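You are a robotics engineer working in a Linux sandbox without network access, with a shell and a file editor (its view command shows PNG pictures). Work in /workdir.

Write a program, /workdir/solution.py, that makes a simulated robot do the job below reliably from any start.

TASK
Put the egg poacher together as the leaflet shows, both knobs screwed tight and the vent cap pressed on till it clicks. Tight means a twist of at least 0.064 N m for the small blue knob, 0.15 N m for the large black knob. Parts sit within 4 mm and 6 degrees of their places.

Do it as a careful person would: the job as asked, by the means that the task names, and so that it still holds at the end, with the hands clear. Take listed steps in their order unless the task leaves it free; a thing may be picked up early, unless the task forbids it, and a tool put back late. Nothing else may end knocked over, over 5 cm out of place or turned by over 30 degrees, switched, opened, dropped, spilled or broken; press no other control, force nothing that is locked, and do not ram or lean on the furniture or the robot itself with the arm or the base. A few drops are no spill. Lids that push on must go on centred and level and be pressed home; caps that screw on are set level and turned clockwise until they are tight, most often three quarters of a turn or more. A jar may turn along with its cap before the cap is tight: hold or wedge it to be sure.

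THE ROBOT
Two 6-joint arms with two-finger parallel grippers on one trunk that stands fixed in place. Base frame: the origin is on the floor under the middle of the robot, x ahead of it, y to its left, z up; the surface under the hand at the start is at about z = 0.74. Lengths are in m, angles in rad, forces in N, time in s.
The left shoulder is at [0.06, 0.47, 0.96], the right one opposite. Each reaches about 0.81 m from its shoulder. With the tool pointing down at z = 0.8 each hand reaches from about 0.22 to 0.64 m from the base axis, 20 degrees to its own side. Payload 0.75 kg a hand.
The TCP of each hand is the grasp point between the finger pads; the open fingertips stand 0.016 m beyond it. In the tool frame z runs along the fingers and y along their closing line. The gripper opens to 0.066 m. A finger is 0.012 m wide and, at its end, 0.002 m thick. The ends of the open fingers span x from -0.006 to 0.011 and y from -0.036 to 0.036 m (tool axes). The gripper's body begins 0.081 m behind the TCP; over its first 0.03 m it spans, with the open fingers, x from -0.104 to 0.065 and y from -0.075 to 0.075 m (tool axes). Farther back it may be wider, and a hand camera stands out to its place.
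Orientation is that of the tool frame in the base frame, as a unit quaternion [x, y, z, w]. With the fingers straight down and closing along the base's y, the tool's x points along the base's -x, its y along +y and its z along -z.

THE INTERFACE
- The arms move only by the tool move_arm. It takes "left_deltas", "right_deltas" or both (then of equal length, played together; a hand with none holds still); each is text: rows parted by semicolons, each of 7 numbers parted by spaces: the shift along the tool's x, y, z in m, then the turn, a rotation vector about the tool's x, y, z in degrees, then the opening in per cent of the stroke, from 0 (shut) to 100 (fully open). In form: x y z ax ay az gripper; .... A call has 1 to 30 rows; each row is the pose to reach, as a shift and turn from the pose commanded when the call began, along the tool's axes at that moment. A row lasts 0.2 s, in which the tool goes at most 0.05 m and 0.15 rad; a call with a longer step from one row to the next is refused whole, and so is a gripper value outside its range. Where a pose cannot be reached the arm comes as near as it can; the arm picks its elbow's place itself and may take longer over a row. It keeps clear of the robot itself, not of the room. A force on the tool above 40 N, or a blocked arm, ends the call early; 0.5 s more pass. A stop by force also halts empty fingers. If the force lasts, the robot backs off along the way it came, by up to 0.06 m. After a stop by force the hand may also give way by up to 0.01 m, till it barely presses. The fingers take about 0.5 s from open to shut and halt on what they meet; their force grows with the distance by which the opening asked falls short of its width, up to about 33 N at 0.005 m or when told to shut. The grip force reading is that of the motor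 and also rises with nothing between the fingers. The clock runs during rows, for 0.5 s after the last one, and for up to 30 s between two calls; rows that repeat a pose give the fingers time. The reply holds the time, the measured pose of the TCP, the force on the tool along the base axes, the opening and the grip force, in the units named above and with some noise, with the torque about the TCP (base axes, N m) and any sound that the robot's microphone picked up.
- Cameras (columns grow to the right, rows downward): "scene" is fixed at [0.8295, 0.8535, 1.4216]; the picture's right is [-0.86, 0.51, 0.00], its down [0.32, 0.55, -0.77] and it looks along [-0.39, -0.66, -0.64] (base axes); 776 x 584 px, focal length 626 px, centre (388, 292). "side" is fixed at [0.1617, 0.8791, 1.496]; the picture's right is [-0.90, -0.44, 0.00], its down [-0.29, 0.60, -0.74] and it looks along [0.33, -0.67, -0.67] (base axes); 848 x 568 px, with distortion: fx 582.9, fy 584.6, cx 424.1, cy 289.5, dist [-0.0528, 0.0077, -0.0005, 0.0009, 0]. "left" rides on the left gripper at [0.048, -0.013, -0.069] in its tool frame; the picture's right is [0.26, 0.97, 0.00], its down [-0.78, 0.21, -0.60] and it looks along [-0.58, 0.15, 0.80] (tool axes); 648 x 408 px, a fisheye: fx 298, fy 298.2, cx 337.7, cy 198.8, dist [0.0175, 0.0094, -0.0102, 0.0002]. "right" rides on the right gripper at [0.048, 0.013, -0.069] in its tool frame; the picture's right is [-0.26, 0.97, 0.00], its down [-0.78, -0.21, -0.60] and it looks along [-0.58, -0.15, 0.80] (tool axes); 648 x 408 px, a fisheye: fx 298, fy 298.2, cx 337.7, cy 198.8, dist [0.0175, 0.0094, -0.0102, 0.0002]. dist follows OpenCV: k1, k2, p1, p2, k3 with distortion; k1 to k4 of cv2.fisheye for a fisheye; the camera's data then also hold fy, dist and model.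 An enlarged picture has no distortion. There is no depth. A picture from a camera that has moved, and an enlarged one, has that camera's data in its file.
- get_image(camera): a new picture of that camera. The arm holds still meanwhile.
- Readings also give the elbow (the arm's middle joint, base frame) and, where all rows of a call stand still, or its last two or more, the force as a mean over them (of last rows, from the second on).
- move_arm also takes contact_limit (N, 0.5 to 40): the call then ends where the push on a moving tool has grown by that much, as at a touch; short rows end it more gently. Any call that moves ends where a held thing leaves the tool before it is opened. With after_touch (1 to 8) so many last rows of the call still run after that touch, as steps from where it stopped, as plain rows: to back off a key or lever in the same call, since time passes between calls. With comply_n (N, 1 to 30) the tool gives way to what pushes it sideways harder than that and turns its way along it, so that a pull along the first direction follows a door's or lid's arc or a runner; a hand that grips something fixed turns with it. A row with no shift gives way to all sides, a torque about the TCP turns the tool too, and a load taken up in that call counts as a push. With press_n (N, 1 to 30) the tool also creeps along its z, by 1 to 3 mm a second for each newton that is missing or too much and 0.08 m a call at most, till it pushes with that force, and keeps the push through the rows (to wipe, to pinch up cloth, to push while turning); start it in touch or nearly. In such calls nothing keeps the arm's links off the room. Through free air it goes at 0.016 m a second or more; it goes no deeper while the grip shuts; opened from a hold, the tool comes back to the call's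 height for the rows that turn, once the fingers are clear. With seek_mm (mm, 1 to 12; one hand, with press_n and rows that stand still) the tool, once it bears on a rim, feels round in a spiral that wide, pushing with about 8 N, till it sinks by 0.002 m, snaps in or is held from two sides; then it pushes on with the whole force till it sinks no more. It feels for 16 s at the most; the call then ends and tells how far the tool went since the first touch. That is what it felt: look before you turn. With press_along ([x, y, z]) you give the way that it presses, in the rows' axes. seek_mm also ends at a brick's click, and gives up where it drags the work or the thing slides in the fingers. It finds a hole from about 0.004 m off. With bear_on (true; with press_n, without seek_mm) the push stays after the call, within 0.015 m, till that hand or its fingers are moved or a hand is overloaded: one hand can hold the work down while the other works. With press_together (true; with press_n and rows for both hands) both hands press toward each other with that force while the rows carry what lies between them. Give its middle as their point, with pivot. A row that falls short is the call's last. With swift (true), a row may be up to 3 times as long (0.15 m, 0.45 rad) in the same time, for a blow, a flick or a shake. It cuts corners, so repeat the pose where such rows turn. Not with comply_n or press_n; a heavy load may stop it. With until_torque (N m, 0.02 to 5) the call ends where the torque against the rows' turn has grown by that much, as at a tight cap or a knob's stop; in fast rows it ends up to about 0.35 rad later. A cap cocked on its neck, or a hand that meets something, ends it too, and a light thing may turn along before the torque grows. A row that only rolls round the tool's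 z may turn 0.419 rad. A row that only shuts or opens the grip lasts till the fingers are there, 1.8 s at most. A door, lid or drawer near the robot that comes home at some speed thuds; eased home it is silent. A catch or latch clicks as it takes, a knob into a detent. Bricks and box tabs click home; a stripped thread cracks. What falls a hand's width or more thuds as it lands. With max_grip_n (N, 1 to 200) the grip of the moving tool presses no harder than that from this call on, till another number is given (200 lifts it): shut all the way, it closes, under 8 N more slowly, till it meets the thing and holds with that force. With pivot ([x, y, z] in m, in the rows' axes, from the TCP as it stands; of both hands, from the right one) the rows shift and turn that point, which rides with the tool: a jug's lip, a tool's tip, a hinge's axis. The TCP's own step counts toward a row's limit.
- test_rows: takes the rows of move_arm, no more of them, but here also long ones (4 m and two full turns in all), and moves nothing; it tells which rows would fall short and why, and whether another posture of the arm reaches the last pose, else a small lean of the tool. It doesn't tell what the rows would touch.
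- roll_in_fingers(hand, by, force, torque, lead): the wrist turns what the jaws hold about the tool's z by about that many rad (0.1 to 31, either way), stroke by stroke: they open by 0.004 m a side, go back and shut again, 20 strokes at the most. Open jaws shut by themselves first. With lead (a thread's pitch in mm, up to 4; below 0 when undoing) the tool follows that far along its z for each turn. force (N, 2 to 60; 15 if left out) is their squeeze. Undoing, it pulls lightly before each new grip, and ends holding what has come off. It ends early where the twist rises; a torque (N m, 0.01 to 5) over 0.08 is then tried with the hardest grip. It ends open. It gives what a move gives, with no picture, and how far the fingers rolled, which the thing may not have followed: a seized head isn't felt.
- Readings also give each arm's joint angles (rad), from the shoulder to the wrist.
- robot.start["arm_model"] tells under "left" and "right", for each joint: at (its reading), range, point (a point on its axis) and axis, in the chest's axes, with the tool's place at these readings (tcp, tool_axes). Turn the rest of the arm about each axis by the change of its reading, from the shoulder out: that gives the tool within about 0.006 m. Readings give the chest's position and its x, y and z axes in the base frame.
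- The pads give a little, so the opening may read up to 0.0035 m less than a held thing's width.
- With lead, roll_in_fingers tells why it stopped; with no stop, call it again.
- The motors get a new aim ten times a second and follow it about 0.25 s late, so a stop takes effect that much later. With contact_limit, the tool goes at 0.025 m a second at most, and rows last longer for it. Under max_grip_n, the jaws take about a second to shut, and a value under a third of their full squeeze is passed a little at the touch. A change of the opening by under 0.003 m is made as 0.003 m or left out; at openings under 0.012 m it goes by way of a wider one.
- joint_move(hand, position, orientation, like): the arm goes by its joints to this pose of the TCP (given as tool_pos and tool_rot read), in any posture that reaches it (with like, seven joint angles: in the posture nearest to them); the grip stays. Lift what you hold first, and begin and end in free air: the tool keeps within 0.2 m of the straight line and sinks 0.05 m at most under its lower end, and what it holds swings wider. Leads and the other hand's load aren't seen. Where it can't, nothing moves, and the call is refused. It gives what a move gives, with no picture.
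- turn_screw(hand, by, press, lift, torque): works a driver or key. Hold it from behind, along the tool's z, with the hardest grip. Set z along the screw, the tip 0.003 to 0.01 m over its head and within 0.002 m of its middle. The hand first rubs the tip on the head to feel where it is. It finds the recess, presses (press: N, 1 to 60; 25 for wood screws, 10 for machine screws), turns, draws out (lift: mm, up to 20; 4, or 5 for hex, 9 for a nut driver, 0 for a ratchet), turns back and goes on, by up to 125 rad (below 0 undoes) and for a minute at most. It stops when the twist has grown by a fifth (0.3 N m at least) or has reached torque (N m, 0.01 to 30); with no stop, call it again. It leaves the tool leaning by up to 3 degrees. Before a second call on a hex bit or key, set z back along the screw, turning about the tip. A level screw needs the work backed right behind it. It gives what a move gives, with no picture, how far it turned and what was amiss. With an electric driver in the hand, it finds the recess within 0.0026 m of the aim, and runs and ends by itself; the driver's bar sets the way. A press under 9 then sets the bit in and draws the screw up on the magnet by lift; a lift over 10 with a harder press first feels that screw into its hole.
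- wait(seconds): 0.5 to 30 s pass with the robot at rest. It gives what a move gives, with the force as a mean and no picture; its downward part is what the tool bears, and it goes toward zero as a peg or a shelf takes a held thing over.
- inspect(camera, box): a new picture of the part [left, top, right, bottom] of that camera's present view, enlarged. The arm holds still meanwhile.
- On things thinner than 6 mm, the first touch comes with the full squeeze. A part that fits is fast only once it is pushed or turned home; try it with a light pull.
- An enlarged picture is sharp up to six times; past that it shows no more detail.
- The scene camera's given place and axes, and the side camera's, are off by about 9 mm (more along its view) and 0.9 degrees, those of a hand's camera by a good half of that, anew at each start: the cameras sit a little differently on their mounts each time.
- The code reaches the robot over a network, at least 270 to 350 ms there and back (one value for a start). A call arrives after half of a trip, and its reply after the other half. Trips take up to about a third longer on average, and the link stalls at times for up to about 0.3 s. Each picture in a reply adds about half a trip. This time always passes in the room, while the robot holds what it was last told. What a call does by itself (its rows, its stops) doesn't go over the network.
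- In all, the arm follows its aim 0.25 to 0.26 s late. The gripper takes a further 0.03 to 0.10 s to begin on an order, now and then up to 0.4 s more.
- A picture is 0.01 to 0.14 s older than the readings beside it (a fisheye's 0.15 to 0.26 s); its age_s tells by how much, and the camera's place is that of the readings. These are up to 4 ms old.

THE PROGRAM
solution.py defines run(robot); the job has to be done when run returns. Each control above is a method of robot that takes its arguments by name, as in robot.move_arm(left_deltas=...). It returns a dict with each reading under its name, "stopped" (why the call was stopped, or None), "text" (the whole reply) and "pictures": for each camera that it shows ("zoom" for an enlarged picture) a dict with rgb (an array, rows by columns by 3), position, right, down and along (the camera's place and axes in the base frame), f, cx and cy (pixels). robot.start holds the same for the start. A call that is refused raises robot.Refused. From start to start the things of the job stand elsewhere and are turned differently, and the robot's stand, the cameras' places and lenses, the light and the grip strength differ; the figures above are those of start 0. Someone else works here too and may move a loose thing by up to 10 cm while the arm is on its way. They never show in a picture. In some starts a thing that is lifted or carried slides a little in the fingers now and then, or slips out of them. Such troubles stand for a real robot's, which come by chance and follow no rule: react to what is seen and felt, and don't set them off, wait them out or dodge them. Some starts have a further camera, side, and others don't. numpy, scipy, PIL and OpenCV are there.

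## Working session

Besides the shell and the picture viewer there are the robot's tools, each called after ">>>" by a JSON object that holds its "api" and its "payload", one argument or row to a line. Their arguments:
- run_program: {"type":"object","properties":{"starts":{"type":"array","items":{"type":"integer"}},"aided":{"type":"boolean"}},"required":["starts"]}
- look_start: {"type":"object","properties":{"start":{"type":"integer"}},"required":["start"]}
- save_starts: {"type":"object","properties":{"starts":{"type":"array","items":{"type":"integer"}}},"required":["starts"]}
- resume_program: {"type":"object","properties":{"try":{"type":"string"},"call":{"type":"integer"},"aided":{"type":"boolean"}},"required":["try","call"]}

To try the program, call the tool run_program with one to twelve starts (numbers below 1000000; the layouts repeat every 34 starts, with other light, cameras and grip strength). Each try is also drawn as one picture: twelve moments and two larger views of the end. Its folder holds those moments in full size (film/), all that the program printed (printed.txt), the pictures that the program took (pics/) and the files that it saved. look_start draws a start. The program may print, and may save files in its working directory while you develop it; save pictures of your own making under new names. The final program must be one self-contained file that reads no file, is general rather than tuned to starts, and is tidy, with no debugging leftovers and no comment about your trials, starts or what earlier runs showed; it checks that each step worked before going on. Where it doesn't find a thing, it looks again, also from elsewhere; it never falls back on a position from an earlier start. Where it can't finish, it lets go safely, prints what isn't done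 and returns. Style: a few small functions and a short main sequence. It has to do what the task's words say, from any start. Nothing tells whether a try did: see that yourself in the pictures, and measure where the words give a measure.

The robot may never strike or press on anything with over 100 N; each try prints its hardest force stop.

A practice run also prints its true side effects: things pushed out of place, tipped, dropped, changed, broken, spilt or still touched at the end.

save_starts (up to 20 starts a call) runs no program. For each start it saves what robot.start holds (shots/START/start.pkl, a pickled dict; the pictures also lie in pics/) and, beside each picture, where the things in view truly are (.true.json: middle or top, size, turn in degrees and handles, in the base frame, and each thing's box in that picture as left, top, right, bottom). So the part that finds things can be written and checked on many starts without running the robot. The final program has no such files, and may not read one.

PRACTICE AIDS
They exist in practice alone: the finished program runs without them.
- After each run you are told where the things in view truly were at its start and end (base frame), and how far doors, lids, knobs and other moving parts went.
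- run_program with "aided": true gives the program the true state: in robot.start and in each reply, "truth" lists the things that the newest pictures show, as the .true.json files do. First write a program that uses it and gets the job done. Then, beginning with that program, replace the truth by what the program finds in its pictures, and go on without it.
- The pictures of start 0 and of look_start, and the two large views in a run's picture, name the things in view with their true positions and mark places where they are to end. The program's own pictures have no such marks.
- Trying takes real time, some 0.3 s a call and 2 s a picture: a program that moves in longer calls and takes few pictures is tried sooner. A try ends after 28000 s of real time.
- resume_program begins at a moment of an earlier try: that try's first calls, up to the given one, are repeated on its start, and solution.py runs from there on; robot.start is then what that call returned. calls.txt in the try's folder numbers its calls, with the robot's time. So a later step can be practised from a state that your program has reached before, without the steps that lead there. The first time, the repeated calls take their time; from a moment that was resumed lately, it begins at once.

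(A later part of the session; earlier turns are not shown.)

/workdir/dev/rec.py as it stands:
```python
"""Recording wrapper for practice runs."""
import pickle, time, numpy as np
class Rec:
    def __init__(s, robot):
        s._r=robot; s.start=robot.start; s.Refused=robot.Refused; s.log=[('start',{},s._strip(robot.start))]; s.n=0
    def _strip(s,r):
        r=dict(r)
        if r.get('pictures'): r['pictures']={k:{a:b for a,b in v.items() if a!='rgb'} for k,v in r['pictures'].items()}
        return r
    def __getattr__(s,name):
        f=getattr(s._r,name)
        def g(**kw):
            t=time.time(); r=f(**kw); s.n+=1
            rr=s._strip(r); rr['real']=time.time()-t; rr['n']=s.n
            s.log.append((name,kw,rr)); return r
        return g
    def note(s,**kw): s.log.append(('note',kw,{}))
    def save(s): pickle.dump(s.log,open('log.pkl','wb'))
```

```bash
cd /workdir; cat src/e_handling.py src/f_task.py
```

```text
# ---------------------------------------------------------------- handling

GRIPS = {  # part: height of the grip, width between the pads (mm), pads' offset from the roll axis
    CARRIER: (9, 16, 3), LID: (52.5, 14, 3), CUP: (42, 4, 3), COLLAR: (6, 50, 3),
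    BLUE_KNOB: (12, 24, 0), BLACK_KNOB: (19, 36, 0), CAP: (10, 18, 2)}
PAD = 10.8 * MM
BODY = np.array([[x, y, -81] for x in (-30, 30) for y in (-75, -40, 40, 75)]
                + [[x, y, z] for x, z in ((-104, -81), (-65, -81), (65, -62), (40, -62)) for y in (-30, 0, 30)]) * MM


def gape(part):
    return min(STROKE, (GRIPS[part][1] + 20) * MM)


def pinches(thing, outward, by_rim):
    """Points at which the pads can meet on a thing, each with the direction of the squeeze."""
    origin, height = thing.pose[:3, 3], GRIPS[thing.part][0] * MM
    if by_rim:
        sides = [heading(outward + turn) for turn in np.arange(135, 226, 15) * DEG]
        return [(origin + (30.5 * side + 23 * UP) * MM, side * np.cos(15 * DEG) - UP * np.sin(15 * DEG))
                for side in sides if side @ thing.pose[:3, 0] < 0.6]
    if thing.part is CUP:
        return [(origin + 31.5 * MM * thing.pose[:3, 0] + height * UP, thing.pose[:3, 0])]
    return [(origin + height * UP, heading(outward + turn)) for turn in np.arange(0, 180, 15) * DEG]


def grips(arm, thing, lean, by_rim):
    """Tool poses whose fingers lean outward by this angle, each with the pose that the squeeze gives the thing.

    Only a cup may be tipped by the squeeze, and only away from the table.
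    """
    for point, squeeze in pinches(thing, bearing(thing.xy - arm.shoulder[:2]), by_rim):
        for side in (-1, 1):
            tool = arm.leaning(point + 4 * MM * np.sin(lean) * UP, bearing(squeeze) - side * np.pi / 2, lean)
            tip = np.cross(squeeze, side * tool[:3, 1])
            squeezed = frame(point, rot(tip)) @ frame(-point) @ thing.pose
            if norm(tip) < 3 * DEG or (thing.part is CUP and squeezed[2, 3] > thing.pose[2, 3] - 2 * MM):
                yield tool @ frame([-GRIPS[thing.part][2] * MM, 0, -PAD]), squeezed


def clearance(bench, tool, thing):
    """How far the open hand stays from the furniture and from the things other than this one."""
    fingers = [finger_corners(gape(thing.part), side, length) for side in (-1, 1) for length in np.arange(0, 0.08, 0.015)]
    points = apply(tool, np.vstack(fingers + [BODY]))
    x, y, radius, top = bench.footprints(thing).T
    beside = norm(points[:, None, :2] - np.c_[x, y]) - radius
    body = points[-len(BODY):]
    leaflet = 0.72 + 0.3 * (body[:, 2] - TABLE) - body[:, 0] + np.maximum(0, abs(body[:, 1] - 0.2) - 0.33)
    platform = np.maximum(points[:, 0] - 0.195, points[:, 2] - TABLE - 0.05)
    return min(np.maximum(beside, points[:, 2:] - top).min(), body[:, 2].min() - TABLE, leaflet.min(), platform.min())


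def reaches(arm, tool):
    """Joint angles at a tool pose if the arm also has room to come and go there, else None."""
    joints = arm.solve_all([tool, backed(tool, 0.03), lifted(tool, 0.01)])
    return None if joints is None or joints[:, 4].min() < 0.28 or abs(joints[:, 3]).max() > 1 else joints[0]


def best_grip(bench, arms, thing, most_lean, suits=None, by_rim=False):
    """The most upright clear grip that reaches a thing and suits its seat, or None.

    A grip is an arm, its tool's pose in the thing's frame and the held thing's pose in the tool's.
    """
    for lean in np.arange(0, most_lean + 1, 4) * DEG:
        for arm in arms:
            options = []
            for tool, squeezed in grips(arm, thing, lean, by_rim):
                q = reaches(arm, tool)
                free = 0 if q is None else 1 if thing.level > TABLE + 0.01 else clearance(bench, tool, thing)
                if free > 6 * MM:
                    merit = min(free, 0.02) / 0.01 - abs(q[5]) - abs(q[3]) + min(q[2], 0.7)
                    options.append((merit, inverse(thing.pose) @ tool, inverse(tool) @ squeezed))
            for _, grip, held in sorted(options, key=lambda option: -option[0]):
                if suits is None or suits(arm, held):
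                    return arm, grip, held
    return None


def must_see(bench, arm, thing, view, slack):
    if not sight(bench, arm, thing, view, slack):
        raise Failure(f"the {thing.part.name} is not where it was")


def pick(bench, thing, choose):
    """Steer the fingers round a thing and lift it a little. choose(arms) gives an arm and a grip."""
    part, choice = thing.part, choose(bench.arms)
    if choice is None:
        raise Failure(f"no grip reaches the {part.name}")
    arm, grip, _ = choice
    above = arm.raised(backed(thing.pose @ grip, 0.05), thing.level + (0.17 if part in LARGE else 0.13))
    bench.use(arm).travel(above, opening=STROKE)
    must_see(bench, arm, thing, arm.look(), 0.13 if thing.level < TABLE + 0.01 else 6 * MM)
    choice = choose([arm])
    if choice is None:
        raise Failure(f"the {part.name} is out of reach now")
    _, grip, held = choice
    arm.travel(arm.raised(backed(thing.pose @ grip, 0.045), 0), above[2, 3])
    must_see(bench, arm, thing, arm.look(), 5 * MM)
    arm.move(backed(thing.pose @ grip, 0.02), opening=gape(part))
    sight(bench, arm, thing, arm.look(), 2 * MM)
    arm.trim(backed(thing.pose @ grip, 0.008))
    arm.settle(thing.pose @ grip)
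    arm.load, arm.held = thing, inverse(arm.tool) @ thing.pose @ grip @ held
    arm.grip(0)
    arm.move(arm.raised(lifted(arm.tool, 0.02), 0))
    measure_load(arm, arm.look())
    return arm


def measure_load(arm, view):
    """Measure anew how the load lies in the hand, and blank it out of the view."""
    part = arm.load.part
    if arm.read("opening") < (GRIPS[part][1] * 0.8 - 2) * MM:
        raise Failure(f"the {part.name} is not in the hand")
    tilt = 0.15 if part is CUP else 0.04
    spread = np.diag([2.5 * MM, 2.5 * MM, 1.5 * MM, tilt, tilt, 0.1]) ** 2
    fit = fit_edges(view, lambda pose: outline(part, view, pose), part.colour, arm.tool @ arm.held, spread, 18)
    if fit.match > 0.3:
        arm.held = inverse(arm.tool) @ fit.pose
    view.hide_part(part, arm.tool @ arm.held)
    return view


def holding_at(arm, pose):
    """The tool pose that puts the load at this pose."""
    return pose @ inverse(arm.held)


def carry(bench, arm, pose):
    """Take the load to a pose, just high enough to clear what lies on the way."""
    now, part = arm.tool @ arm.held, arm.load.part
    way = swept(np.array([[*now[:2, 3], max(part.radius, 0.04), 0]]), (pose - now)[:2, 3])
    tops = [cylinder[3] for cylinder in bench.footprints(arm.load) if gap(way, cylinder[None]) < 0.02]
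    arm.travel(arm.raised(holding_at(arm, pose), 0), max(tops + [TABLE]) + 0.035 + arm.tool[2, 3] - now[2, 3])


def let_go(arm, rise=0.05):
    """Open the fingers a little and draw the hand back."""
    arm.load.moved_to(arm.tool @ arm.held)
    arm.grip(min(STROKE, arm.read("opening") + 11 * MM))
    arm.load = None
    arm.move(arm.raised(backed(arm.tool, 0.02), 0), arm.raised(backed(arm.tool, rise), 0))


def free_place(bench, arm):
    """The nearest clear place on the table where the load can be set down and taken again upright."""
    thing, places = arm.load, bench.places
    others = np.vstack([bench.footprints(thing), bench.reserved])
    free = np.minimum(bench.room, (norm(places[:, None] - others[:, :2]) - others[:, 2]).min(1)) - thing.part.radius
    reach = norm(places - arm.shoulder[:2]) + 0.03 * (thing.part is CUP)
    cost = norm(places - thing.xy) + 4 * np.maximum(0, 0.04 - free) + 6 * np.maximum(0, reach - 0.55)
    fingers = holding_at(arm, upright((0, 0), 0))[:3, 2]
    lean = np.arccos(min(1, -fingers[2]))
    usable = (free > 0.012) & (reach > 0.3 + 0.46 * lean) & (reach < 0.68)
    for xy in places[usable][np.argsort(cost[usable])][:300]:
        for outward in (bearing(thing.xy - arm.shoulder[:2]) - thing.yaw, bearing(fingers)):
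            pose = upright(xy, TABLE, bearing(xy - arm.shoulder[:2]) - outward)
            tool = holding_at(arm, pose)
            if clearance(bench, tool, thing) > 0.012 and reaches(arm, tool) is not None:
                return pose
    return upright(thing.xy, thing.level, thing.yaw)


def put_down(bench, arm):
    thing, pose = arm.load, free_place(bench, arm)
    carry(bench, arm, lifted(pose, 0.025))
    measure_load(arm, arm.look())
    for height in (0.008, -0.001, -0.001):
        arm.trim(arm.raised(holding_at(arm, lifted(pose, height)), 0))
    let_go(arm)
    thing.moved_to(pose)


def set_aside(bench, thing):
    """Move a thing to a free place within upright reach, with a leaning hand if it lies far off."""
    def choose(arms):
        return (best_grip(bench, arms, thing, 32)
                or best_grip(bench, arms, thing, 44, by_rim=thing.part is CUP))

    put_down(bench, pick(bench, thing, choose))


# ---------------------------------------------------------------- the pan

WORK = np.array([0.32, 0.03])


def hook(arm, centre, pull):
    """The tool pose with open fingers against the inside of the pan's wall, on the side of the pull."""
    tip = np.r_[centre + 80 * MM * pull, TABLE + 0.036]
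    pose = arm.reaching(tip + 0.016 * UP, bearing(-pull))
    if pose is None:
        raise Failure("the pan is out of reach")
    return frame(tip - 0.016 * pose[:3, 2], pose[:3, :3])


def in_the_way(bench, pan):
    """The things that the pan would run into on its way to the work place."""
    bench.reserved = swept(pan.footprint, WORK - pan.xy)
    blocking = []
    for thing in bench.things:
        own = pan.footprint[:1 if thing.part is LID else None]
        closest = gap(thing.footprint, swept(own, WORK - pan.xy))
        if thing is not pan and closest < min(0.012, gap(thing.footprint, own) - 0.003):
            blocking.append(thing)
    return sorted(blocking, key=lambda thing: thing.part.radius)


def drag_pan(bench, pan):
    """Hook the fingers into the pan and draw it to the work place."""
    pull = (WORK - pan.xy) / norm(WORK - pan.xy)
    arm = min(bench.arms, key=lambda arm: max(norm(xy + 0.08 * pull - arm.shoulder[:2]) for xy in (pan.xy, WORK)))
    bench.use(arm).travel(arm.raised(hook(arm, pan.xy, pull), TABLE + 0.19), opening=STROKE)
    expected = pan.xy
    must_see(bench, arm, pan, arm.look(), 0.13)
    if norm(pan.xy - expected) > 0.02:
        return
    pull = (WORK - pan.xy) / norm(WORK - pan.xy)
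    start = hook(arm, pan.xy - 0.012 * pull, pull)
    arm.move(arm.raised(lifted(start, 0.045), 0), start, opening=0.03)
    arm.move(hook(arm, WORK - min(0.01, norm(WORK - pan.xy)) * pull, pull), speed=0.3)
    arm.trim(hook(arm, WORK, pull))
    end = hook(arm, WORK - 0.012 * pull, pull)
    arm.move(end, arm.raised(end, TABLE + 0.08))
    arm.move(arm.raised(end, TABLE + 0.19), opening=STROKE)
    pan.moved_to(upright(WORK, TABLE, pan.yaw))
    must_see(bench, arm, pan, arm.look(), 0.06)


def bring_pan(bench, pan):
    """Clear the way and bring the pan to where both hands can work upright."""
    for _ in range(4):
        if norm(WORK - pan.xy) < 8 * MM:
            pan.fitted = True
            return
        for thing in in_the_way(bench, pan):
            persist(bench, thing, set_aside)
        drag_pan(bench, pan)
    raise Failure("the pan doesn't come to the work place")


# ---------------------------------------------------------------- assembly

SEATS = {  # part: what it sits on, its foot's distance from that one's axis and its height on it, its way in (mm)
    CARRIER: (PAN, 0, 46, 16), BLUE_KNOB: (CARRIER, 0, 14.5, 8), CUP: (CARRIER, 56, -23.5, 26),
    LID: (PAN, 0, 51.5, 10.5), COLLAR: (LID, 0, 46, 16), BLACK_KNOB: (LID, 0, 54, 8), CAP: (LID, 56, 48.5, 8)}
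TWISTS = {BLUE_KNOB: 0.064, BLACK_KNOB: 0.15}
MOST_LEAN = {CARRIER: 20, LID: 20, CUP: 32}
ROLL = 2.8
TRIES = 4


def seats(bench, part):
    """The poses that the part may end in, in the frame of what it sits on."""
    base, radius, height, _ = SEATS[part]
    if part is CUP:
        poses = [upright(heading(turn) * radius * MM, height * MM, turn) for turn in np.arange(45, 360, 90) * DEG]
        taken = np.array([thing.xy for thing in bench.things if thing.part is CUP and thing.fitted] + [(0, 0)])
        return [pose for pose in poses if norm(taken - (bench[base].pose @ pose)[:2, 3]).min() > 0.03]
    return [upright((radius * MM, 0), height * MM, turn) for turn in np.arange(0, 2 * np.pi - 0.01, part.period or 10 * DEG)]


def tipped(arm, pose, lean):
    """A pose leaning a little toward the shoulder, which lengthens the arm's reach."""
    return nudged(pose, np.r_[0, 0, 0, np.cross(heading(bearing(pose[:3, 3] - arm.shoulder)), UP) * lean])


def best_seat(bench, arm, part, held):
    """The seat that suits a part held like this best, in the frame of what it sits on; None if none is in reach."""
    base, options = bench[SEATS[part][0]].pose, []
    for seat in seats(bench, part):
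        for lean in np.array([0, 3, 6] if part is CUP else [0]) * DEG:
            pose = tipped(arm, base @ seat, lean)
            tool = pose @ inverse(held)
            joints = arm.solve_all([tool, lifted(tool, (SEATS[part][3] + 5) * MM)])
            if joints is not None and tool[2, 2] < -np.cos(22 * DEG):
                roll = joints[0] @ arm.clockwise
                cost = (-norm(pose[:2, 3] - bench.right.shoulder[:2]) if part is CUP else
                        tool[:3, 0] @ -base[:3, 0] if part is CAP else abs(roll + ROLL) if part in TWISTS else abs(roll))
                options.append((cost, len(options), inverse(base) @ pose))
                break
    return min(options)[2] if options else None


def fetch(bench, thing):
    """Take a thing in a grip that also reaches its seat; first bring it nearer if there is no such grip."""
    def choose(arms):
        return best_grip(bench, arms, thing, MOST_LEAN.get(thing.part, 0),
                         lambda arm, held: best_seat(bench, arm, thing.part, held) is not None)

    for _ in range(3):
        choice = choose(bench.arms)
        if choice:
            break
        set_aside(bench, thing)
    if choice and thing.part in LARGE:
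        arm, pan = choice[0], bench[PAN]
        for turn in (-50, 50):
            must_see(bench, arm, pan, look_at(bench, arm, pan, turn), 0.05)
    return pick(bench, thing, choose)


def sight_base(bench, arm, base, view):
    for thing in bench.things:
        if thing.fitted and thing.part in SMALL and SEATS[thing.part][0] is base.part:
            view.hide_part(thing.part, thing.pose)
    must_see(bench, arm, base, view, 3 * MM)


def offer(bench, arm):
    """Hold the load just above the way in to its seat, steered by the camera; returns the seat's pose."""
    part = arm.load.part
    base, way_in = bench[SEATS[part][0]], SEATS[part][3] * MM
    seat = best_seat(bench, arm, part, arm.held)
    if seat is None:
        raise Failure(f"the seat of the {part.name} is out of reach")
    carry(bench, arm, lifted(base.pose @ seat, way_in + 0.025))
    for height in (0.010, 0.003):
        view = measure_load(arm, arm.look())
        if part in SMALL:
            sight_base(bench, arm, base, view)
        arm.settle(holding_at(arm, lifted(base.pose @ seat, way_in + height)), 0.7 * MM)
    return base.pose @ seat


def height_over(arm, seat):
    return (arm.tool @ arm.held - seat)[2, 3]


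def lower(arm, seat):
    """Lower the load into its seat, feeling for the way in where it catches."""
    height = height_over(arm, seat)
    while height > 0:
        height = max(height - 8 * MM, -MM)
        arm.trim(holding_at(arm, lifted(seat, height)))
        if height_over(arm, seat) > height + 5 * MM:
            break
    if height_over(arm, seat) > 3 * MM:
        arm.seek(5, 8)
    if height_over(arm, seat) > 4 * MM:
        raise Failure(f"the {arm.load.part.name} doesn't go in")


def regrip(arm, tool):
    """Let go of a knob, roll the hand back and take the knob again."""
    arm.grip(gape(arm.load.part))
    arm.move(tool)
    arm.settle(tool, 1.5 * MM)
    arm.grip(0)


def screw(arm, seat):
    """Run a knob down its stud stroke by stroke, bearing on it so that the work doesn't turn along."""
    part, start = arm.load.part, holding_at(arm, seat)
    arm.seek(4, 6)
    for _ in range(12):
        turning = arm.clockwise * (ROLL - arm.command @ arm.clockwise)
        if not arm.glide(turning, 20, until_torque=0.06):
            break
        arm.glide(-arm.push(6), 2)
        regrip(arm, start)
        arm.glide(arm.push(6), 2)
    else:
        raise Failure(f"the {part.name} doesn't take the thread")
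    regrip(arm, start)
    tighten(arm)


def tighten(arm):
    arm.glide(arm.push(18), 3)
    arm.glide(arm.clockwise * 1.5, 30, until_torque=1.3 * TWISTS[arm.load.part])


def press_on(arm, seat):
    """Press the cap on until it clicks."""
    arm.seek(4, 30)


def check_seated(bench, arm, thing, seat):
    arm.move(arm.raised(arm.tool, thing.level + (0.17 if thing.part in LARGE else 0.10)), opening=STROKE)
    must_see(bench, arm, thing, arm.look(), 3 * MM)
    if norm(thing.xy - seat[:2, 3]) > 4 * MM:
        raise Failure(f"the {thing.part.name} doesn't sit in its place")
    thing.fitted = True


def install(bench, thing):
    arm = fetch(bench, thing)
    seat = offer(bench, arm)
    (screw if thing.part in TWISTS else press_on if thing.part is CAP else lower)(arm, seat)
    let_go(arm)
    thing.moved_to(seat)
    for other in bench.things:
        other.mark += other.fitted
    check_seated(bench, arm, thing, seat)


def persist(bench, thing, step):
    """Try a step on a thing several times; after a failure free the hand and find the thing anew."""
    for _ in range(TRIES):
        try:
            return step(bench, thing)
        except Failure as trouble:
            print(f"Trying again, as {trouble}.")
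            free_hand(bench)
            search(bench, thing)
    raise Failure(f"the {thing.part.name} could not be handled")


def free_hand(bench):
    """Set down what the busy hand still holds and raise the hand."""
    arm = bench.busy
    if arm.load and arm.read("opening") > 1.5 * MM:
        put_down(bench, arm)
    arm.load = None
    arm.move(arm.raised(arm.tool, TABLE + 0.2))


def in_order(bench, parts):
    return [thing for part in parts
            for thing in sorted(bench.things, key=lambda thing: norm(thing.xy - bench.left.shoulder[:2])) if thing.part is part]
```

```bash
cd /workdir; cat dev/harness.py dev/x7.py dev/build.sh dev/tv.py dev/mont.py; ls runs/017_start1 | head -30; ls runs/017_start1 | wc -l
```

```text
# ---------------------------------------------------------------- dev harness
import sys, pickle, traceback, time
sys.path.insert(0, '/workdir/dev')
from rec import Rec
from layouts import conv, layout, SHORT as LONG
np.set_printoptions(precision=1, suppress=True, linewidth=200)
SHORT = dict(pan=PAN, carrier=CARRIER, lid=LID, cup=CUP, collar=COLLAR, blue=BLUE_KNOB, black=BLACK_KNOB, cap=CAP)
_look = Arm.look
def look_and_save(self):
    view = _look(self)
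    n = self.robot.n
    cv2.imwrite(f'i{n:04d}.png', view.lens['rgb'][:, :, ::-1])
    self.robot.note(view=n, arm=self.name, q=view.q, opening=view.opening, error=self.error.copy(), spread=self.error_spread.copy(), mount=self.mount, white=self.white)
    return view
Arm.look = look_and_save
def say(robot, *a): print(f'[{robot.n}]', *a, flush=True)
def dump(bench, name):
    arms = [{k: (v and bench.things.index(v) if k == 'load' else v) for k, v in a.__dict__.items() if k not in ('robot', 'reading')} for a in bench.arms]
    things = [{**t.__dict__, 'part': t.part.name} for t in bench.things]
    n = bench.left.robot.n
    pickle.dump(dict(arms=arms, things=things, busy=bench.busy and bench.busy.name, n=n, places=getattr(bench, 'places', None), room=getattr(bench, 'room', None), reserved=bench.reserved), open(f'state_{name}.pkl', 'wb'))
    print(f'[{n}] checkpoint {name}', flush=True)
def restore(robot, name):
    import glob
    S = [(pickle.load(open(f, 'rb')), f) for f in sorted(glob.glob(f'/workdir/runs/*/state_{name}.pkl'), reverse=True)]
    s, f = min(S, key=lambda s: round(sum(abs(a['q'] - np.array(robot.start[a['name'] + '_joint angles'])[JOINTS]).sum() for a in s[0]['arms']), 3))
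    print('restored', f, s['n']); bench = Bench.__new__(Bench); arms = []
    reply = robot.wait(seconds=0.5); robot.n = s['n'] + 1
    for d in s['arms']:
        a = Arm.__new__(Arm); a.__dict__.update(d); a.robot = robot; a.reading = reply; arms.append(a)
    bench.left, bench.right = bench.arms = tuple(arms); parts = {p.name: p for p in SHORT.values()}
    bench.things = [Thing(**{k: v for k, v in {**t, 'part': parts[t['part']]}.items() if k in Thing.__dataclass_fields__}) for t in s['things']]
    bench.busy = {a.name: a for a in arms}.get(s['busy'])
    bench.places, bench.room, bench.reserved = s.get('places'), s.get('room'), s.get('reserved')
    for a in arms: a.load = None if a.load is None else bench.things[a.load]
    G.bench = bench
    return bench
def true_things(robot):
    t = robot.start['truth']; t = t['things'] if isinstance(t, dict) else t
    return [Thing(SHORT[n], upright(c, TABLE, y)) for n, c, y in conv(t) if n in SHORT]
def guarded(robot, main):
    G.robot = robot = Rec(robot)
    try: main(robot)
    except Exception: traceback.print_exc(file=sys.stdout)
    finally: robot.save()
def tr(robot, reply=None):
    """short truth from a fresh look"""
    t = (reply or robot.get_image(camera='scene')).get('truth'); t = t['things'] if isinstance(t, dict) else t
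    return t
def brief(things, *names):
    return ' | '.join(f"{t['name'].split()[-1]} {np.array(t['centre']) * 1000} y{t['yaw']} t{t['tilt']}" for t in things if any(n in t['name'] for n in names))
def force(arm): return np.array(arm.reading.get(arm.name + '_mean force', arm.read('force')))
class G: robot = None; bench = None; quiet = False
NAME = {v: k for k, v in SHORT.items()}
HALF = dict(pan=31, carrier=11.25, lid=31, cup=24.5, collar=4, blue=10.5, black=14.5, cap=8.5)
def truth_now():
    out = {}
    for _, _, r in G.robot.log[::-1][:60]:
        for t in r.get('truth') or []:
            if LONG.get(t['name']) in SHORT and (LONG[t['name']] not in out or out[LONG[t['name']]][0] is r): out.setdefault(LONG[t['name']], [r]).append(t)
    return {k: v[1:] for k, v in out.items()}
def true_of(part, xy):
    ts = truth_now().get(NAME[part])
    if not ts: return None
    t = min(ts, key=lambda t: norm(conv([t])[0][1] - xy)); n, c, y = conv([t])[0]
    return np.r_[c * 1000, t['centre'][2] * 1000 - 740 - HALF[n]], t['yaw'], t['tilt']
def vs_truth(part, pose):
    t = true_of(part, pose[:2, 3])
    if t is None: return ''
    o = f"err {(pose[:3, 3] - TABLE * UP) * 1000 - t[0]}"
    if part.period: o += ' yaw %.0f' % np.degrees(wrap(bearing(pose[:, 0]) - t[1] * DEG, part.period))
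    return o + (f' TILT {t[2]}' if t[2] > 1 else '')
def vs_seat(part, xy):
    base, radius, height, _ = SEATS[part]; t, b = true_of(part, xy), true_of(base, xy)
    if t is None or b is None: return ''
    turns = [b[1] + 45 + 90 * k for k in range(4)] if part is CUP else [b[1]]
    turn = min(turns, key=lambda a: norm(t[0] - b[0] - radius * heading(np.radians(a))))
    o = f"TRUE off seat {t[0] - b[0] - radius * heading(np.radians(turn)) - height * UP} tilt {t[2]}"
    return o + (' yaw %.0f' % np.degrees(wrap((t[1] - turn) * DEG, part.period)) if part.period else '')
def extra(arm):
    return ' '.join(l for l in arm.reading['text'].split('\n') if not l.startswith(('left_', 'right_', 'time_s', 'chest', 'truth', 'left joints', 'right joints', 'stops so')))[:330]
def log(*a): print(f'[{G.robot.n}]', *a, flush=True)
def wrapped(name, after, owner=None):
    f = getattr(owner, name) if owner else globals()[name]
    def g(*a, **k):
        r = f(*a, **k)
        try: after(r, *a, **k)
        except Exception: traceback.print_exc(file=sys.stdout)
        return r
    setattr(owner, name, g) if owner else globals().__setitem__(name, g)
def remember(r, *a, **k): G.fit = r
wrapped('fit_edges', remember)
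_update = Thing.update
def update(self, view, fit): G.used = fit; _update(self, view, fit)
Thing.update = update
def after_sight(ok, bench, arm, thing, view, slack):
    f = G.used if ok else G.fit
    log(' sight', arm.name[0], thing.part.name, 'slack %.0f' % (slack * 1000), ok, 'm %.2f s %.2f' % (f.match, f.shown), vs_truth(thing.part, thing.pose), 'votes %.2f' % np.max(thing.votes) if thing.part in (PAN, CUP) else '')
wrapped('sight', after_sight)
_measure = measure_load
def measure_load(arm, view):
    before = arm.held; G.robot.note(load=arm.load.part.name, held=arm.held); r = _measure(arm, view)
    log(' load', arm.name[0], arm.load.part.name, 'open %.1f' % (1000 * arm.read('opening')), 'm %.2f s %.2f' % (G.fit.match, G.fit.shown), 'change', twist_between(before, arm.held) * [1000, 1000, 1000, 57, 57, 57], vs_truth(arm.load.part, arm.tool @ arm.held)); return r
wrapped('pick', lambda arm, bench, thing, choose: log('PICKED', arm.name, thing.part.name, 'lean %.0f' % np.degrees(np.arccos(min(1, -arm.tool[2, 2])))))
def after_offer(seat, bench, arm):
    log('OFFERED', arm.load.part.name, 'believed', (arm.tool @ arm.held - seat)[:3, 3] * 1000, vs_seat(arm.load.part, seat[:2, 3])); G.seat = seat
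wrapped('offer', after_offer)
wrapped('seek', lambda r, arm, w, n: log(' seek', w, n, 'believed', (arm.tool @ arm.held - G.seat)[:3, 3] * 1000, vs_seat(arm.load.part, G.seat[:2, 3]), 'F', force(arm), extra(arm)), Arm)
wrapped('lower', lambda r, arm, seat: log(' lowered believed', (arm.tool @ arm.held - seat)[:3, 3] * 1000, vs_seat(arm.load.part, seat[:2, 3]), 'F', force(arm)))
wrapped('set_aside', lambda r, bench, thing: log('SET ASIDE', thing.part.name, thing.xy * 1000, vs_truth(thing.part, thing.pose)))
wrapped('drag_pan', lambda r, bench, pan: log('DRAGGED', pan.xy * 1000, vs_truth(PAN, pan.pose)))
def after_install(r, bench, thing):
    log('INSTALLED', thing.part.name, vs_seat(thing.part, thing.xy), 't %.0f' % bench.busy.reading['time_s']); dump(bench, f'{NAME[thing.part]}{sum(t.fitted for t in bench.things)}')
wrapped('install', after_install)
_take = Arm.take_in
def take_in(self, reply):
    _take(self, reply)
    if G.robot and extra(self).strip() and not G.quiet: log('  !', extra(self)[:200])
Arm.take_in = take_in
_free = free_hand
def free_hand(bench):
    tb = traceback.extract_tb(sys.exc_info()[2]); log('TROUBLE at', '>'.join(f.name for f in tb if f.name != 'g')); _free(bench)
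def which(robot):
    pan = [x for x in conv(robot.start['truth']) if x[0] in ('pan', 'carrier', 'lid')]
    return min(range(34), key=lambda i: sum(norm(c - x[1]) for n, c, y in layout(i) for x in pan if x[0] == n))
TRIES = 2
def angles(arm):
    part = arm.load.part; k, b, p = (true_of(x, G.seat[:2, 3]) for x in (part, SEATS[part][0], PAN))
    return 'q6 %.1f lag %.1f Tz %.2f Fz %.0f knob %.0f base %.0f pan %.0f z %.1f' % (np.degrees(arm.q @ arm.clockwise), 1000 * (arm.command - arm.q) @ arm.clockwise, arm.read('ft_torque')[2], force(arm)[2], k[1], b[1], p[1], k[0][2] - b[0][2]), b[1]
wrapped('regrip', lambda r, arm, tool: log(' regrip open %.1f' % (1000 * arm.read('opening')), angles(arm)[0], vs_seat(arm.load.part, G.seat[:2, 3])))
def tighten(arm):
    dump(G.bench, 'run_down_' + NAME[arm.load.part])
    arm.glide(arm.push(18), 3); log('  pressed', angles(arm)[0])
    if G.layout % 2:
        arm.glide(arm.clockwise * 0.2, 3); log('  on', angles(arm)[0])
        for k in range(8): arm.glide(-arm.clockwise * 0.05, 1); log('  undo', angles(arm)[0])
    start = angles(arm)[1]
    for k in range(30):
        arm.glide(arm.clockwise * 0.04, 1); text, base = angles(arm); log('  tighten', text)
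        if abs(wrap(np.radians(base - start))) > 5 * DEG: break
def main(robot):
    G.layout = which(robot); log('layout', G.layout)
    G.bench = bench = Bench(robot)
    for a in bench.arms: log('mount', a.calibrate_mount(robot.start['pictures'][a.name]))
    survey(bench); dump(bench, 'survey')
    for t in bench.things: log('  ', t.part.name, vs_truth(t.part, t.pose))
    persist(bench, bench[PAN], bring_pan); dump(bench, 'dragged')
    parts = (CARRIER, CUP, BLUE_KNOB) if G.layout in (1, 5, 16, 23, 27, 30) else (LID, COLLAR, CAP, BLACK_KNOB)
    for thing in in_order(bench, parts):
        try: persist(bench, thing, install)
        except Failure as e:
            log('GAVE UP', e)
            if thing.part in LARGE: return
def run(robot): guarded(robot, main)
#!/bin/bash
# build.sh [tail files...] -> dev/core.py (library only) and solution.py (library + tails)
cd /workdir; cat src/[a-f]_*.py > dev/core.py
if [ $# -gt 0 ]; then cat dev/core.py "$@" > solution.py; fi
"""Offline helpers."""
import sys,pickle,glob,time; sys.path.insert(0,'/workdir/dev')
from core import *; from layouts import layout,conv; from mont import mont
np.set_printoptions(precision=1,suppress=True,linewidth=200)
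P=dict(pan=PAN,carrier=CARRIER,lid=LID,cup=CUP,collar=COLLAR,blue=BLUE_KNOB,black=BLACK_KNOB,cap=CAP)
class Fake:
    def __init__(s,i): s.start=pickle.load(open(f'/workdir/shots/{i}/start.pkl','rb'))
def canvas(v,s=1,mask=True):
    im=v.lens['rgb'][:,:,::-1].copy()
    if mask:
        e=cv2.morphologyEx(v.free,cv2.MORPH_GRADIENT,np.ones((2,2)))>0; im[e]=(160,0,160)
    return cv2.resize(im,None,fx=s,fy=s,interpolation=cv2.INTER_CUBIC)
def dots(im,v,X,col=(0,0,255),s=1):
    for u in v.pixels(X):
        x,y=int(round((u[0]+.5)*s-.5)),int(round((u[1]+.5)*s-.5))
        if 0<=x<im.shape[1] and 0<=y<im.shape[0]: im[y:y+2,x:x+2]=col
def show(im,v,part,pose,col=(0,0,255),s=1,txt=None):
    dots(im,v,apply(pose,outline(part,v,pose)[0]),col,s)
    if txt: u=(v.pixels(pose[:3,3])*s).astype(int); cv2.putText(im,txt,(int(u[0]),int(u[1])),0,.45,col,1)
def replay(run,start):
    """yield (arm, picture) for the hand pictures of an old-format run"""
    L=pickle.load(open(f'{run}/log.pkl','rb')); r=Fake(start); A={h:Arm(r,h) for h in('left','right')}; last=None
    for h,a in A.items(): a.calibrate_mount(r.start['pictures'][h])
    for name,k,rep in L[1:]:
        if 'left_tool_pos' in rep: last=rep
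        if name=='get_image' and k['camera'] in A:
            f=glob.glob(f"{run}/i{rep['n']:03d}.png")
            if f:
                a=A[k['camera']]; a.take_in(last); p=dict(rep['pictures'][k['camera']]); p['rgb']=cv2.imread(f[0])[:,:,::-1].copy(); yield a,p,rep['n']
def views(run,state=None,only=None):
    """yield (n, arm, view) of a harness run; calibration as at that time, or from state_<state>.pkl"""
    L=pickle.load(open(f'{run}/log.pkl','rb')); s=int(run.rstrip('/').split('start')[-1].split('_')[0])
    r=Fake(s%34); 
    if 'arm_model' in L[0][2]:
        for h in('left','right'): L[0][2]['pictures'][h]['rgb']=r.start['pictures'][h]['rgb']
        r.start=L[0][2]
    A={h:Arm(r,h) for h in('left','right')}; S=state and pickle.load(open(state if '/' in state else f'{run}/state_{state}.pkl','rb'))
    for i,(name,k,rep) in enumerate(L):
        if name=='note' and 'view' in k and (only is None or k['view'] in only):
            a=A[k['arm']]; p=dict(L[i-1][2]['pictures'][a.name]); p['rgb']=cv2.imread(f"{run}/i{k['view']:04d}.png")[:,:,::-1].copy()
            a.error,a.error_spread,a.mount,a.white=k['error'],k['spread'],k['mount'],k['white']
            if S:
                d=[x for x in S['arms'] if x['name']==a.name][0]; a.error,a.error_spread=d['error'],d['error_spread']
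            a.q=k['q']; a.reading={a.name+'_opening':k['opening']}
            v=a.view_of(p); v.truth=L[i-1][2].get('truth'); v.tool=a.tool
            yield k['view'],a,v
import sys,cv2,numpy as np
def mont(ims,cols,w,out,labels=None):
    T=[]
    h=int(w*max(i.shape[0]/i.shape[1] for i in ims))
    for k,i in enumerate(ims):
        s=w/i.shape[1]
        i=cv2.resize(i,(w,int(i.shape[0]*s)),interpolation=cv2.INTER_AREA if s<1 else cv2.INTER_CUBIC)
        t=np.zeros((h,w,3),np.uint8); t[:i.shape[0]]=i[:h]
        if labels: cv2.putText(t,str(labels[k]),(4,16),0,0.5,(0,255,255),1)
        T.append(t)
    while len(T)%cols: T.append(np.zeros_like(T[0]))
    cv2.imwrite(out,np.vstack([np.hstack(T[r:r+cols]) for r in range(0,len(T),cols)]))
if __name__=='__main__':
    out,cols,w=sys.argv[1],int(sys.argv[2]),int(sys.argv[3])
    fs=sys.argv[4:]
    mont([cv2.imread(f) for f in fs],cols,w,out,[f.split('/')[-1][:-4] for f in fs])
calls.txt
film
film.png
i0002.png
i0004.png
i0006.png
i0008.png
i0010.png
i0012.png
i0014.png
i0017.png
i0019.png
i0021.png
i0023.png
i0025.png
i0027.png
i0029.png
i0032.png
i0034.png
i0036.png
i0044.png
i0046.png
i0053.png
i0059.png
i0061.png
i0063.png
i0065.png
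i0067.png
i0069.png
i0074.png
107
```

```bash
cd /workdir; cut -c1-230 runs/017_start1/printed.txt | grep -v "^\[[0-9]*\]   \(undo\|tighten\)" | head -150
```

```text
[0] layout 1
[0] mount True
[0] mount True
[29] checkpoint survey
[29]    cup err [-2.5 -1.8  1.1] yaw 0
[29]    carrier err [-2.6 -2.8 -0.1] yaw -0
[29]    collar err [5.1 1.2 0.2]
[29]    blue knob err [-4.  -1.9 -0.8]
[29]    black knob err [ 4.2  0.2 -0.4]
[29]    cup err [-2.7 -1.5  0.3] yaw -171
[29]    cup err [-2.5 -2.6  0.9] yaw 2
[29]    cup err [-1.8 -3.   0.2] yaw 1
[29]    pan err [-3.3 -3.3  0.1] yaw -2
[29]    vent cap err [ 9.6 -2.2 -0.7]
[29]    lid err [ 5.2 -0.2 -0.2] yaw 0
[32]  sight l blue knob slack 130 True m 0.35 s 1.00 err [-2.8 -3.6  0.9] 
[34]  sight l blue knob slack 5 True m 0.51 s 1.00 err [-3.4 -2.9  2.4] 
[36]  sight l blue knob slack 2 True m 0.46 s 1.00 err [-3.4 -2.7  2.7] 
[44]  load l blue knob open 22.4 m 0.47 s 0.73 change [ 0.9 -0.9 -0.5 -0.2  1.5  0. ] err [-3.8 -1.8  3.4]
[44] PICKED left blue knob lean 1
[46]  load l blue knob open 22.4 m 0.49 s 0.73 change [ 0.1  0.   0.  -0.   0.5  0. ] err [-3.4 -2.9  3.1] TILT 2
[51] SET ASIDE blue knob [250. 170.] err [-5.  -2.   0.5]
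[53]  sight l pan slack 130 True m 0.94 s 0.74 err [-3.8 -3.4  0.2] yaw -2 votes 2.47
[59]  sight l pan slack 60 True m 0.95 s 0.78 err [-4.  -2.2  0.4] yaw -10 votes 0.08
[59] DRAGGED [316.2  35. ] err [-4.  -2.2  0.4] yaw -10
[59] checkpoint dragged
[61]  sight l pan slack 50 True m 0.91 s 0.57 err [-2.8 -3.5  0.1] yaw -10 votes 0.24
[63]  sight l pan slack 50 True m 0.89 s 0.58 err [-3.6 -2.3 -0. ] yaw -10 votes 0.24
[65]  sight l carrier slack 130 True m 0.70 s 0.74 err [-2.  -3.   0.2] yaw -0 
[67]  sight l carrier slack 5 True m 0.60 s 0.61 err [-1.9 -2.9  0.2] yaw -0 
[69]  sight l carrier slack 2 True m 0.57 s 0.50 err [-2.  -3.4  0.5] yaw -0 
[74]  load l carrier open 15.0 m 0.53 s 0.42 change [-0.3 -0.7 -0.2 -0.2 -0.7 -0.3] err [-2.1 -2.5 -0.1] yaw 0
[74] PICKED left carrier lean 0
[76]  load l carrier open 15.1 m 0.46 s 0.44 change [ 0.3  0.2  3.1  0.4 -0.1 -3.1] err [-2.7 -3.6 -0.3] yaw -0
[78]  load l carrier open 15.1 m 0.47 s 0.44 change [ 0.  -0.2  0.1 -0.1  0.1  0. ] err [-2.9 -3.2  0.4] yaw 0
[82] OFFERED carrier believed [-1.6 -0.3 18.6] TRUE off seat [-1.2 -0.3 18.8] tilt 1 yaw -10
[85]   ! the left tool went since the first touch: [0.0001, 0.0006, -0.0097] stopped in row 3 (left hand): it sank and bears again, or is held from two sides; the commanded pose is now the measured one
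[85]  seek 5 8 believed [ 1.1 -1.3 -0.4] TRUE off seat [ 0.8 -0.3 -0.2] tilt 0 yaw -9 F [-1.4  1.8  8. ] the left tool went since the first touch: [0.0001, 0.0006, -0.0097] stopped in row 3 (left hand): it sank and bears again, or
[85]  lowered believed [ 1.1 -1.3 -0.4] TRUE off seat [ 0.8 -0.3 -0.2] tilt 0 yaw -9 F [-1.4  1.8  8. ]
[89]  sight l carrier slack 3 True m 0.55 s 0.75 err [-2.8 -4.  -0.7] yaw -0 
[89] INSTALLED carrier TRUE off seat [ 0.8 -0.3 -0.2] tilt 0 yaw -9 t 154
[89] checkpoint carrier2
[91]  sight l cup slack 130 True m 0.88 s 1.00 err [-2.2 -2.6  1.3] yaw 2 votes 1.62
[93]  sight l cup slack 5 True m 0.87 s 0.90 err [-2.  -2.4  1. ] yaw 2 votes 1.67
[95]  sight l cup slack 2 True m 0.81 s 0.75 err [-1.9 -2.4  1.1] yaw 2 votes 1.76
[101]  load l cup open 2.8 m 0.92 s 0.62 change [-1.5 -0.  -0.1 -1.   0.3 -0. ] err [-2.7 -1.3  1.1] yaw -0
[101] PICKED left cup lean 0
[103]  load l cup open 2.8 m 0.83 s 0.62 change [-0.4 -0.3  0.3  0.5 -0.6 -0. ] err [-1.6 -2.9  0.5] yaw -0 TILT 2
[103]  sight l carrier slack 3 True m 0.63 s 0.29 err [-3.5 -3.6  0.2] yaw 0 
[108]  load l cup open 2.8 m 0.87 s 0.62 change [-0.1 -0.1  0.2  0.1 -0.2  0. ] err [-2.8 -3.6  0.4] yaw -0
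[108]  sight l carrier slack 3 True m 0.53 s 0.36 err [-2.9 -3.5  0.4] yaw -0 
[110] OFFERED cup believed [ 0.1 -0.7 30. ] TRUE off seat [ 0.5 -1.1 30.2] tilt 1 yaw 0
[114]  lowered believed [-1.2  1.8 -0.1] TRUE off seat [0.5 0.9 1.2] tilt 1 yaw 0 F [-4.   5.6  7.9]
[118]  sight l cup slack 3 True m 0.84 s 0.90 err [-2.5 -2.5  0.1] yaw -0 votes 0.02
[118] INSTALLED cup TRUE off seat [-0.5 -0.1  0.2] tilt 0 yaw 0 t 200
[118] checkpoint cup3
[120]  sight l cup slack 130 True m 0.90 s 1.00 err [-2.1 -2.3  1.1] yaw 0 votes 0.25
[122]  sight l cup slack 5 True m 0.89 s 0.96 err [-1.7 -2.1  0.9] yaw 0 votes 0.25
[124]  sight l cup slack 2 True m 0.80 s 0.77 err [-1.6 -1.9  1.1] yaw 0 votes 0.25
[129]  load l cup open 2.8 m 0.90 s 0.56 change [ 0.  -0.3  0.   0.5  0.1  0. ] err [-1.4 -2.6  1. ] yaw -1
[129] PICKED left cup lean 1
[131]  load l cup open 2.8 m 0.76 s 0.56 change [-0.   0.1  0.2 -0.4 -0.2 -0. ] err [-3.9 -3.1  1.1] yaw -1
[131]  sight l carrier slack 3 True m 0.48 s 0.45 err [-4.9 -3.  -0. ] yaw -0 
[136]  load l cup open 2.8 m 0.84 s 0.56 change [ 0.1  0.1  0.1 -0.2  0.2 -0. ] err [-4.1 -3.5  0.3] yaw -0
[136]  sight l carrier slack 3 True m 0.43 s 0.43 err [-4.4 -3.2  0.1] yaw 0 
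[140] OFFERED cup believed [-2.   2.  28.7] TRUE off seat [-3.1  1.5 29.2] tilt 1 yaw 1
[144]  lowered believed [-0.6  1.   0.7] TRUE off seat [-1.1  0.5  1.2] tilt 0 yaw 1 F [-6.4  7.8  3.9]
[148]  sight l cup slack 3 True m 0.87 s 1.00 err [-4.4 -3.2  0.6] yaw 131 votes 0.11
[148] INSTALLED cup TRUE off seat [-1.1  0.5  0.2] tilt 0 yaw 1 t 246
[148] checkpoint cup4
[150]  sight l cup slack 130 True m 0.95 s 1.00 err [-3.8 -2.9 -0.8] yaw -171 votes -0.23
[152]  sight l cup slack 5 True m 0.82 s 0.88 err [-2.5 -3.1  0.5] yaw -171 votes -0.23
[154]  sight l cup slack 2 True m 0.89 s 0.75 err [-2.9 -3.1  0.4] yaw -171 votes -0.35
[161]  load l cup open 8.3 m 0.87 s 0.65 change [-0.4 -1.8 -1.1  3.9 -0.2 -0.2] err [-3.2 -3.  -0.1] yaw -170
[161] PICKED left cup lean 12
[163]  load l cup open 8.3 m 0.89 s 0.65 change [-0.1  0.   0.1 -0.1 -0.1  0. ] err [-2.6 -2.8 -0.3] yaw -171
[168] SET ASIDE cup [550. 300.] err [ 0.  -4.   0.5] yaw -171
[170]  sight l cup slack 130 True m 0.89 s 0.98 err [-2.3 -3.9  0.5] yaw -2 votes 0.21
[172]  sight l cup slack 5 True m 0.91 s 1.00 err [-2.4 -3.9  0.6] yaw -2 votes 0.21
[174]  sight l cup slack 2 True m 0.87 s 0.79 err [-2.3 -4.   0.6] yaw -2 votes 0.21
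[182]  load l cup open 2.8 m 0.95 s 0.56 change [ 0.4 -1.4  0.6  0.2  0.2 -0. ] err [-2.3 -4.2  0.1] yaw -1
[182] PICKED left cup lean 0
[184]  load l cup open 2.8 m 0.63 s 0.56 change [-0.2 -0.3  0.   0.4 -0.3 -0. ] err [-2.7 -3.8  0.2] yaw -0
[184]  sight l carrier slack 3 False m 0.44 s 0.16 err [-3.4 -3.2  0.1] yaw 0 
Trying again, as the carrier is not where it was.
[184] TROUBLE at persist>install>offer>sight_base>must_see
[186]  load l cup open 2.8 m 0.93 s 0.56 change [ 0.3  0.2  0.  -0.3  0.5  0. ] err [-2.  -4.2  0.5] yaw -0
[194]  sight l cup slack 130 True m 0.89 s 1.00 err [-2.3 -3.   0.7] yaw -0 votes 0.00
[196]  sight l cup slack 130 True m 0.92 s 1.00 err [-2.  -3.6  0.7] yaw -0 votes 0.00
[198]  sight l cup slack 5 True m 0.87 s 0.98 err [-2.2 -3.6  0.4] yaw -0 votes 0.00
[200]  sight l cup slack 2 True m 0.87 s 0.79 err [-2.2 -3.6  0.6] yaw -0 votes 0.00
[205]  load l cup open 2.8 m 0.89 s 0.60 change [ 1.  -0.3 -0.1 -0.5  0.2 -0. ] err [-1.6 -4.  -0.1] yaw -0
[205] PICKED left cup lean 1
[207]  load l cup open 2.8 m 0.49 s 0.60 change [-0.2 -0.5  0.   0.6 -0.2 -0. ] err [-3.  -4.1  0.2] yaw -1
[207]  sight l carrier slack 3 False m 0.49 s 0.17 err [-3.4 -3.2  0.1] yaw 0 
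Trying again, as the carrier is not where it was.
[207] TROUBLE at persist>install>offer>sight_base>must_see
[209]  load l cup open 2.8 m 0.85 s 0.60 change [ 0.3 -0.1 -0.2  0.1  0.4 -0. ] err [-1.9 -4.3  0.3] yaw -1
[217]  sight l cup slack 130 True m 0.95 s 1.00 err [-2.4 -3.2  0.5] yaw -0 votes 0.00
[217] GAVE UP the cup could not be handled
[219]  sight l cup slack 130 True m 0.88 s 1.00 err [-2.2 -3.4  0.8] yaw 1 votes 2.06
[221]  sight l cup slack 5 True m 0.84 s 0.88 err [-3.  -3.4 -1. ] yaw 1 votes 2.38
[223]  sight l cup slack 2 True m 0.89 s 0.75 err [-2.2 -3.4  0.9] yaw 1 votes 2.38
[231]  load l cup open 7.3 m 0.88 s 0.65 change [ 0.  -2.1 -0.7  3.  -0.4 -0.1] err [-3.1 -2.4  0.6] yaw 3
[231] PICKED left cup lean 12
[233]  load l cup open 7.3 m 0.92 s 0.65 change [-0.   0.2  0.1 -0.4 -0.1  0. ] err [-2.3 -3.3  0.2] yaw 3
[238] SET ASIDE cup [580. 480.] err [ 2.  -3.   0.5] yaw 3
[240]  sight l cup slack 130 True m 0.86 s 1.00 err [-2.1 -2.8  0.9] yaw 3 votes 0.00
[242]  sight l cup slack 5 True m 0.87 s 0.90 err [-2.2 -2.8  0.7] yaw 3 votes 0.02
[244]  sight l cup slack 2 True m 0.79 s 0.77 err [-2.  -2.9  0.4] yaw 2 votes 0.12
[252]  load l cup open 2.8 m 0.93 s 0.62 change [-0.4 -0.5 -0.3 -0.3  0.4 -0. ] err [-2.1 -2.6  0.9] yaw 0
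[252] PICKED left cup lean 0
[254]  load l cup open 2.8 m 0.79 s 0.65 change [ 0.2 -0.2  0.2  0.7  0.6  0. ] err [-3.  -3.9  0.2] yaw -0 TILT 2
[254]  sight l carrier slack 3 False m 0.54 s 0.10 err [-3.4 -3.2  0.1] yaw 0 
Trying again, as the carrier is not where it was.
[254] TROUBLE at persist>install>offer>sight_base>must_see
[256]  load l cup open 2.8 m 0.76 s 0.65 change [ 0.4  1.5  1.9 -2.8  0.5  0. ] err [-1.  -2.   1.8] yaw -1
[264]  sight l cup slack 130 True m 0.82 s 1.00 err [-2.  -2.7  0.9] yaw 2 votes 0.35
[266]  sight l cup slack 130 True m 0.86 s 1.00 err [-1.6 -2.7  0.9] yaw 3 votes 0.35
[268]  sight l cup slack 5 True m 0.86 s 0.90 err [-1.7 -2.7  0.8] yaw 3 votes 0.37
[270]  sight l cup slack 2 True m 0.80 s 0.77 err [-1.6 -2.7  0.6] yaw 3 votes 0.45
[275]  load l cup open 2.8 m 0.93 s 0.62 change [-0.8 -0.2 -0.2  0.1  0.4  0. ] err [-1.6 -2.8  0.5] yaw -0
[275] PICKED left cup lean 0
[277]  load l cup open 2.8 m 0.78 s 0.62 change [ 0.2  0.2 -0.1 -0.   0.4  0. ] err [-2.9 -4.4  0.1] yaw -1 TILT 2
[277]  sight l carrier slack 3 False m 0.69 s 0.09 err [-3.4 -3.2  0.1] yaw 0 
Trying again, as the carrier is not where it was.
[277] TROUBLE at persist>install>offer>sight_base>must_see
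[279]  load l cup open 2.8 m 0.94 s 0.62 change [-0.2  0.   0.2 -0.3 -0.5  0. ] err [-1.9 -3.1  0.5] yaw -1 TILT 2
[287]  sight l cup slack 130 True m 0.85 s 1.00 err [-2.  -2.9  0.9] yaw 2 votes 0.34
[287] GAVE UP the cup could not be handled
[289]  sight l blue knob slack 130 True m 0.55 s 1.00 err [-2.8 -3.2  1.2] 
[291]  sight l blue knob slack 5 True m 0.50 s 1.00 err [-3.4 -3.2  2.1] 
[293]  sight l blue knob slack 2 True m 0.41 s 1.00 err [-3.5 -3.   2.9] 
[299]  load l blue knob open 22.4 m 0.44 s 0.69 change [ 1.3 -0.6 -0.5 -0.   1.5 -0. ] err [-4.4 -2.6  2.9]
[299] PICKED left blue knob lean 0
[301]  load l blue knob open 22.4 m 0.40 s 0.69 change [-0.3  0.1  0.9  0.2  0.2 -0. ] err [-4.3 -4.4  2. ]
[301]  sight l carrier slack 3 True m 0.47 s 0.27 err [-4.6 -3.4 -0.3] yaw 0 
[306]  load l blue knob open 22.4 m 0.49 s 0.71 change [-0.1  0.   0.2  0.3  0.4 -0. ] err [-4.1 -4.1  1.8] TILT 2
[306]  sight l carrier slack 3 True m 0.55 s 0.25 err [-4.6 -3.2 -0. ] yaw 0 
[310] OFFERED blue knob believed [-1.1 -0.1  9.3] TRUE off seat [0.  0.  6.2] tilt 0
[311]   ! the left tool went since the first touch: [-0.0104, -0.0019, -0.0008]
[311]  seek 4 6 believed [-9.7 -4.5  8.2] TRUE off seat [0.  0.  7.2] tilt 0 F [0.6 0.2 8. ] the left tool went since the first touch: [-0.0104, -0.0019, -0.0008]
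[317]  regrip open 21.6 q6 -157.9 lag 0.5 Tz 0.03 Fz -1 knob -71 base -117 pan -20 z 19.8 TRUE off seat [0.  0.  5.2] tilt 0
[324]  regrip open 22.4 q6 -157.7 lag -4.8 Tz -0.01 Fz 2 knob -28 base -117 pan -20 z 19.8 TRUE off seat [0.  0.  5.2] tilt 0
[331]  regrip open 22.4 q6 -157.7 lag 3.0 Tz 0.04 Fz -1 knob 15 base -117 pan -20 z 17.8 TRUE off seat [0.  0.  3.2] tilt 0
[341]  regrip open 22.4 q6 -158.0 lag 6.5 Tz -0.02 Fz -1 knob 60 base -130 pan -21 z 16.8 TRUE off seat [0.  0.  2.2] tilt 0
[351]  regrip open 22.3 q6 -157.7 lag 1.6 Tz 0.01 Fz -1 knob 104 base -129 pan -21 z 16.8 TRUE off seat [0.  0.  2.2] tilt 0
[357]  regrip open 22.3 q6 -157.8 lag 0.6 Tz -0.03 Fz -1 knob 148 base -128 pan -20 z 15.8 TRUE off seat [0.  0.  1.2] tilt 0
[359]   ! stopped in row 19 (left hand): the torque grew by the amount asked; the commanded pose is now the measured one
[364]  regrip open 22.4 q6 -157.6 lag 8.1 Tz 0.08 Fz 4 knob -117 base -131 pan -20 z 15.8 TRUE off seat [0.  0.  1.2] tilt 0
```

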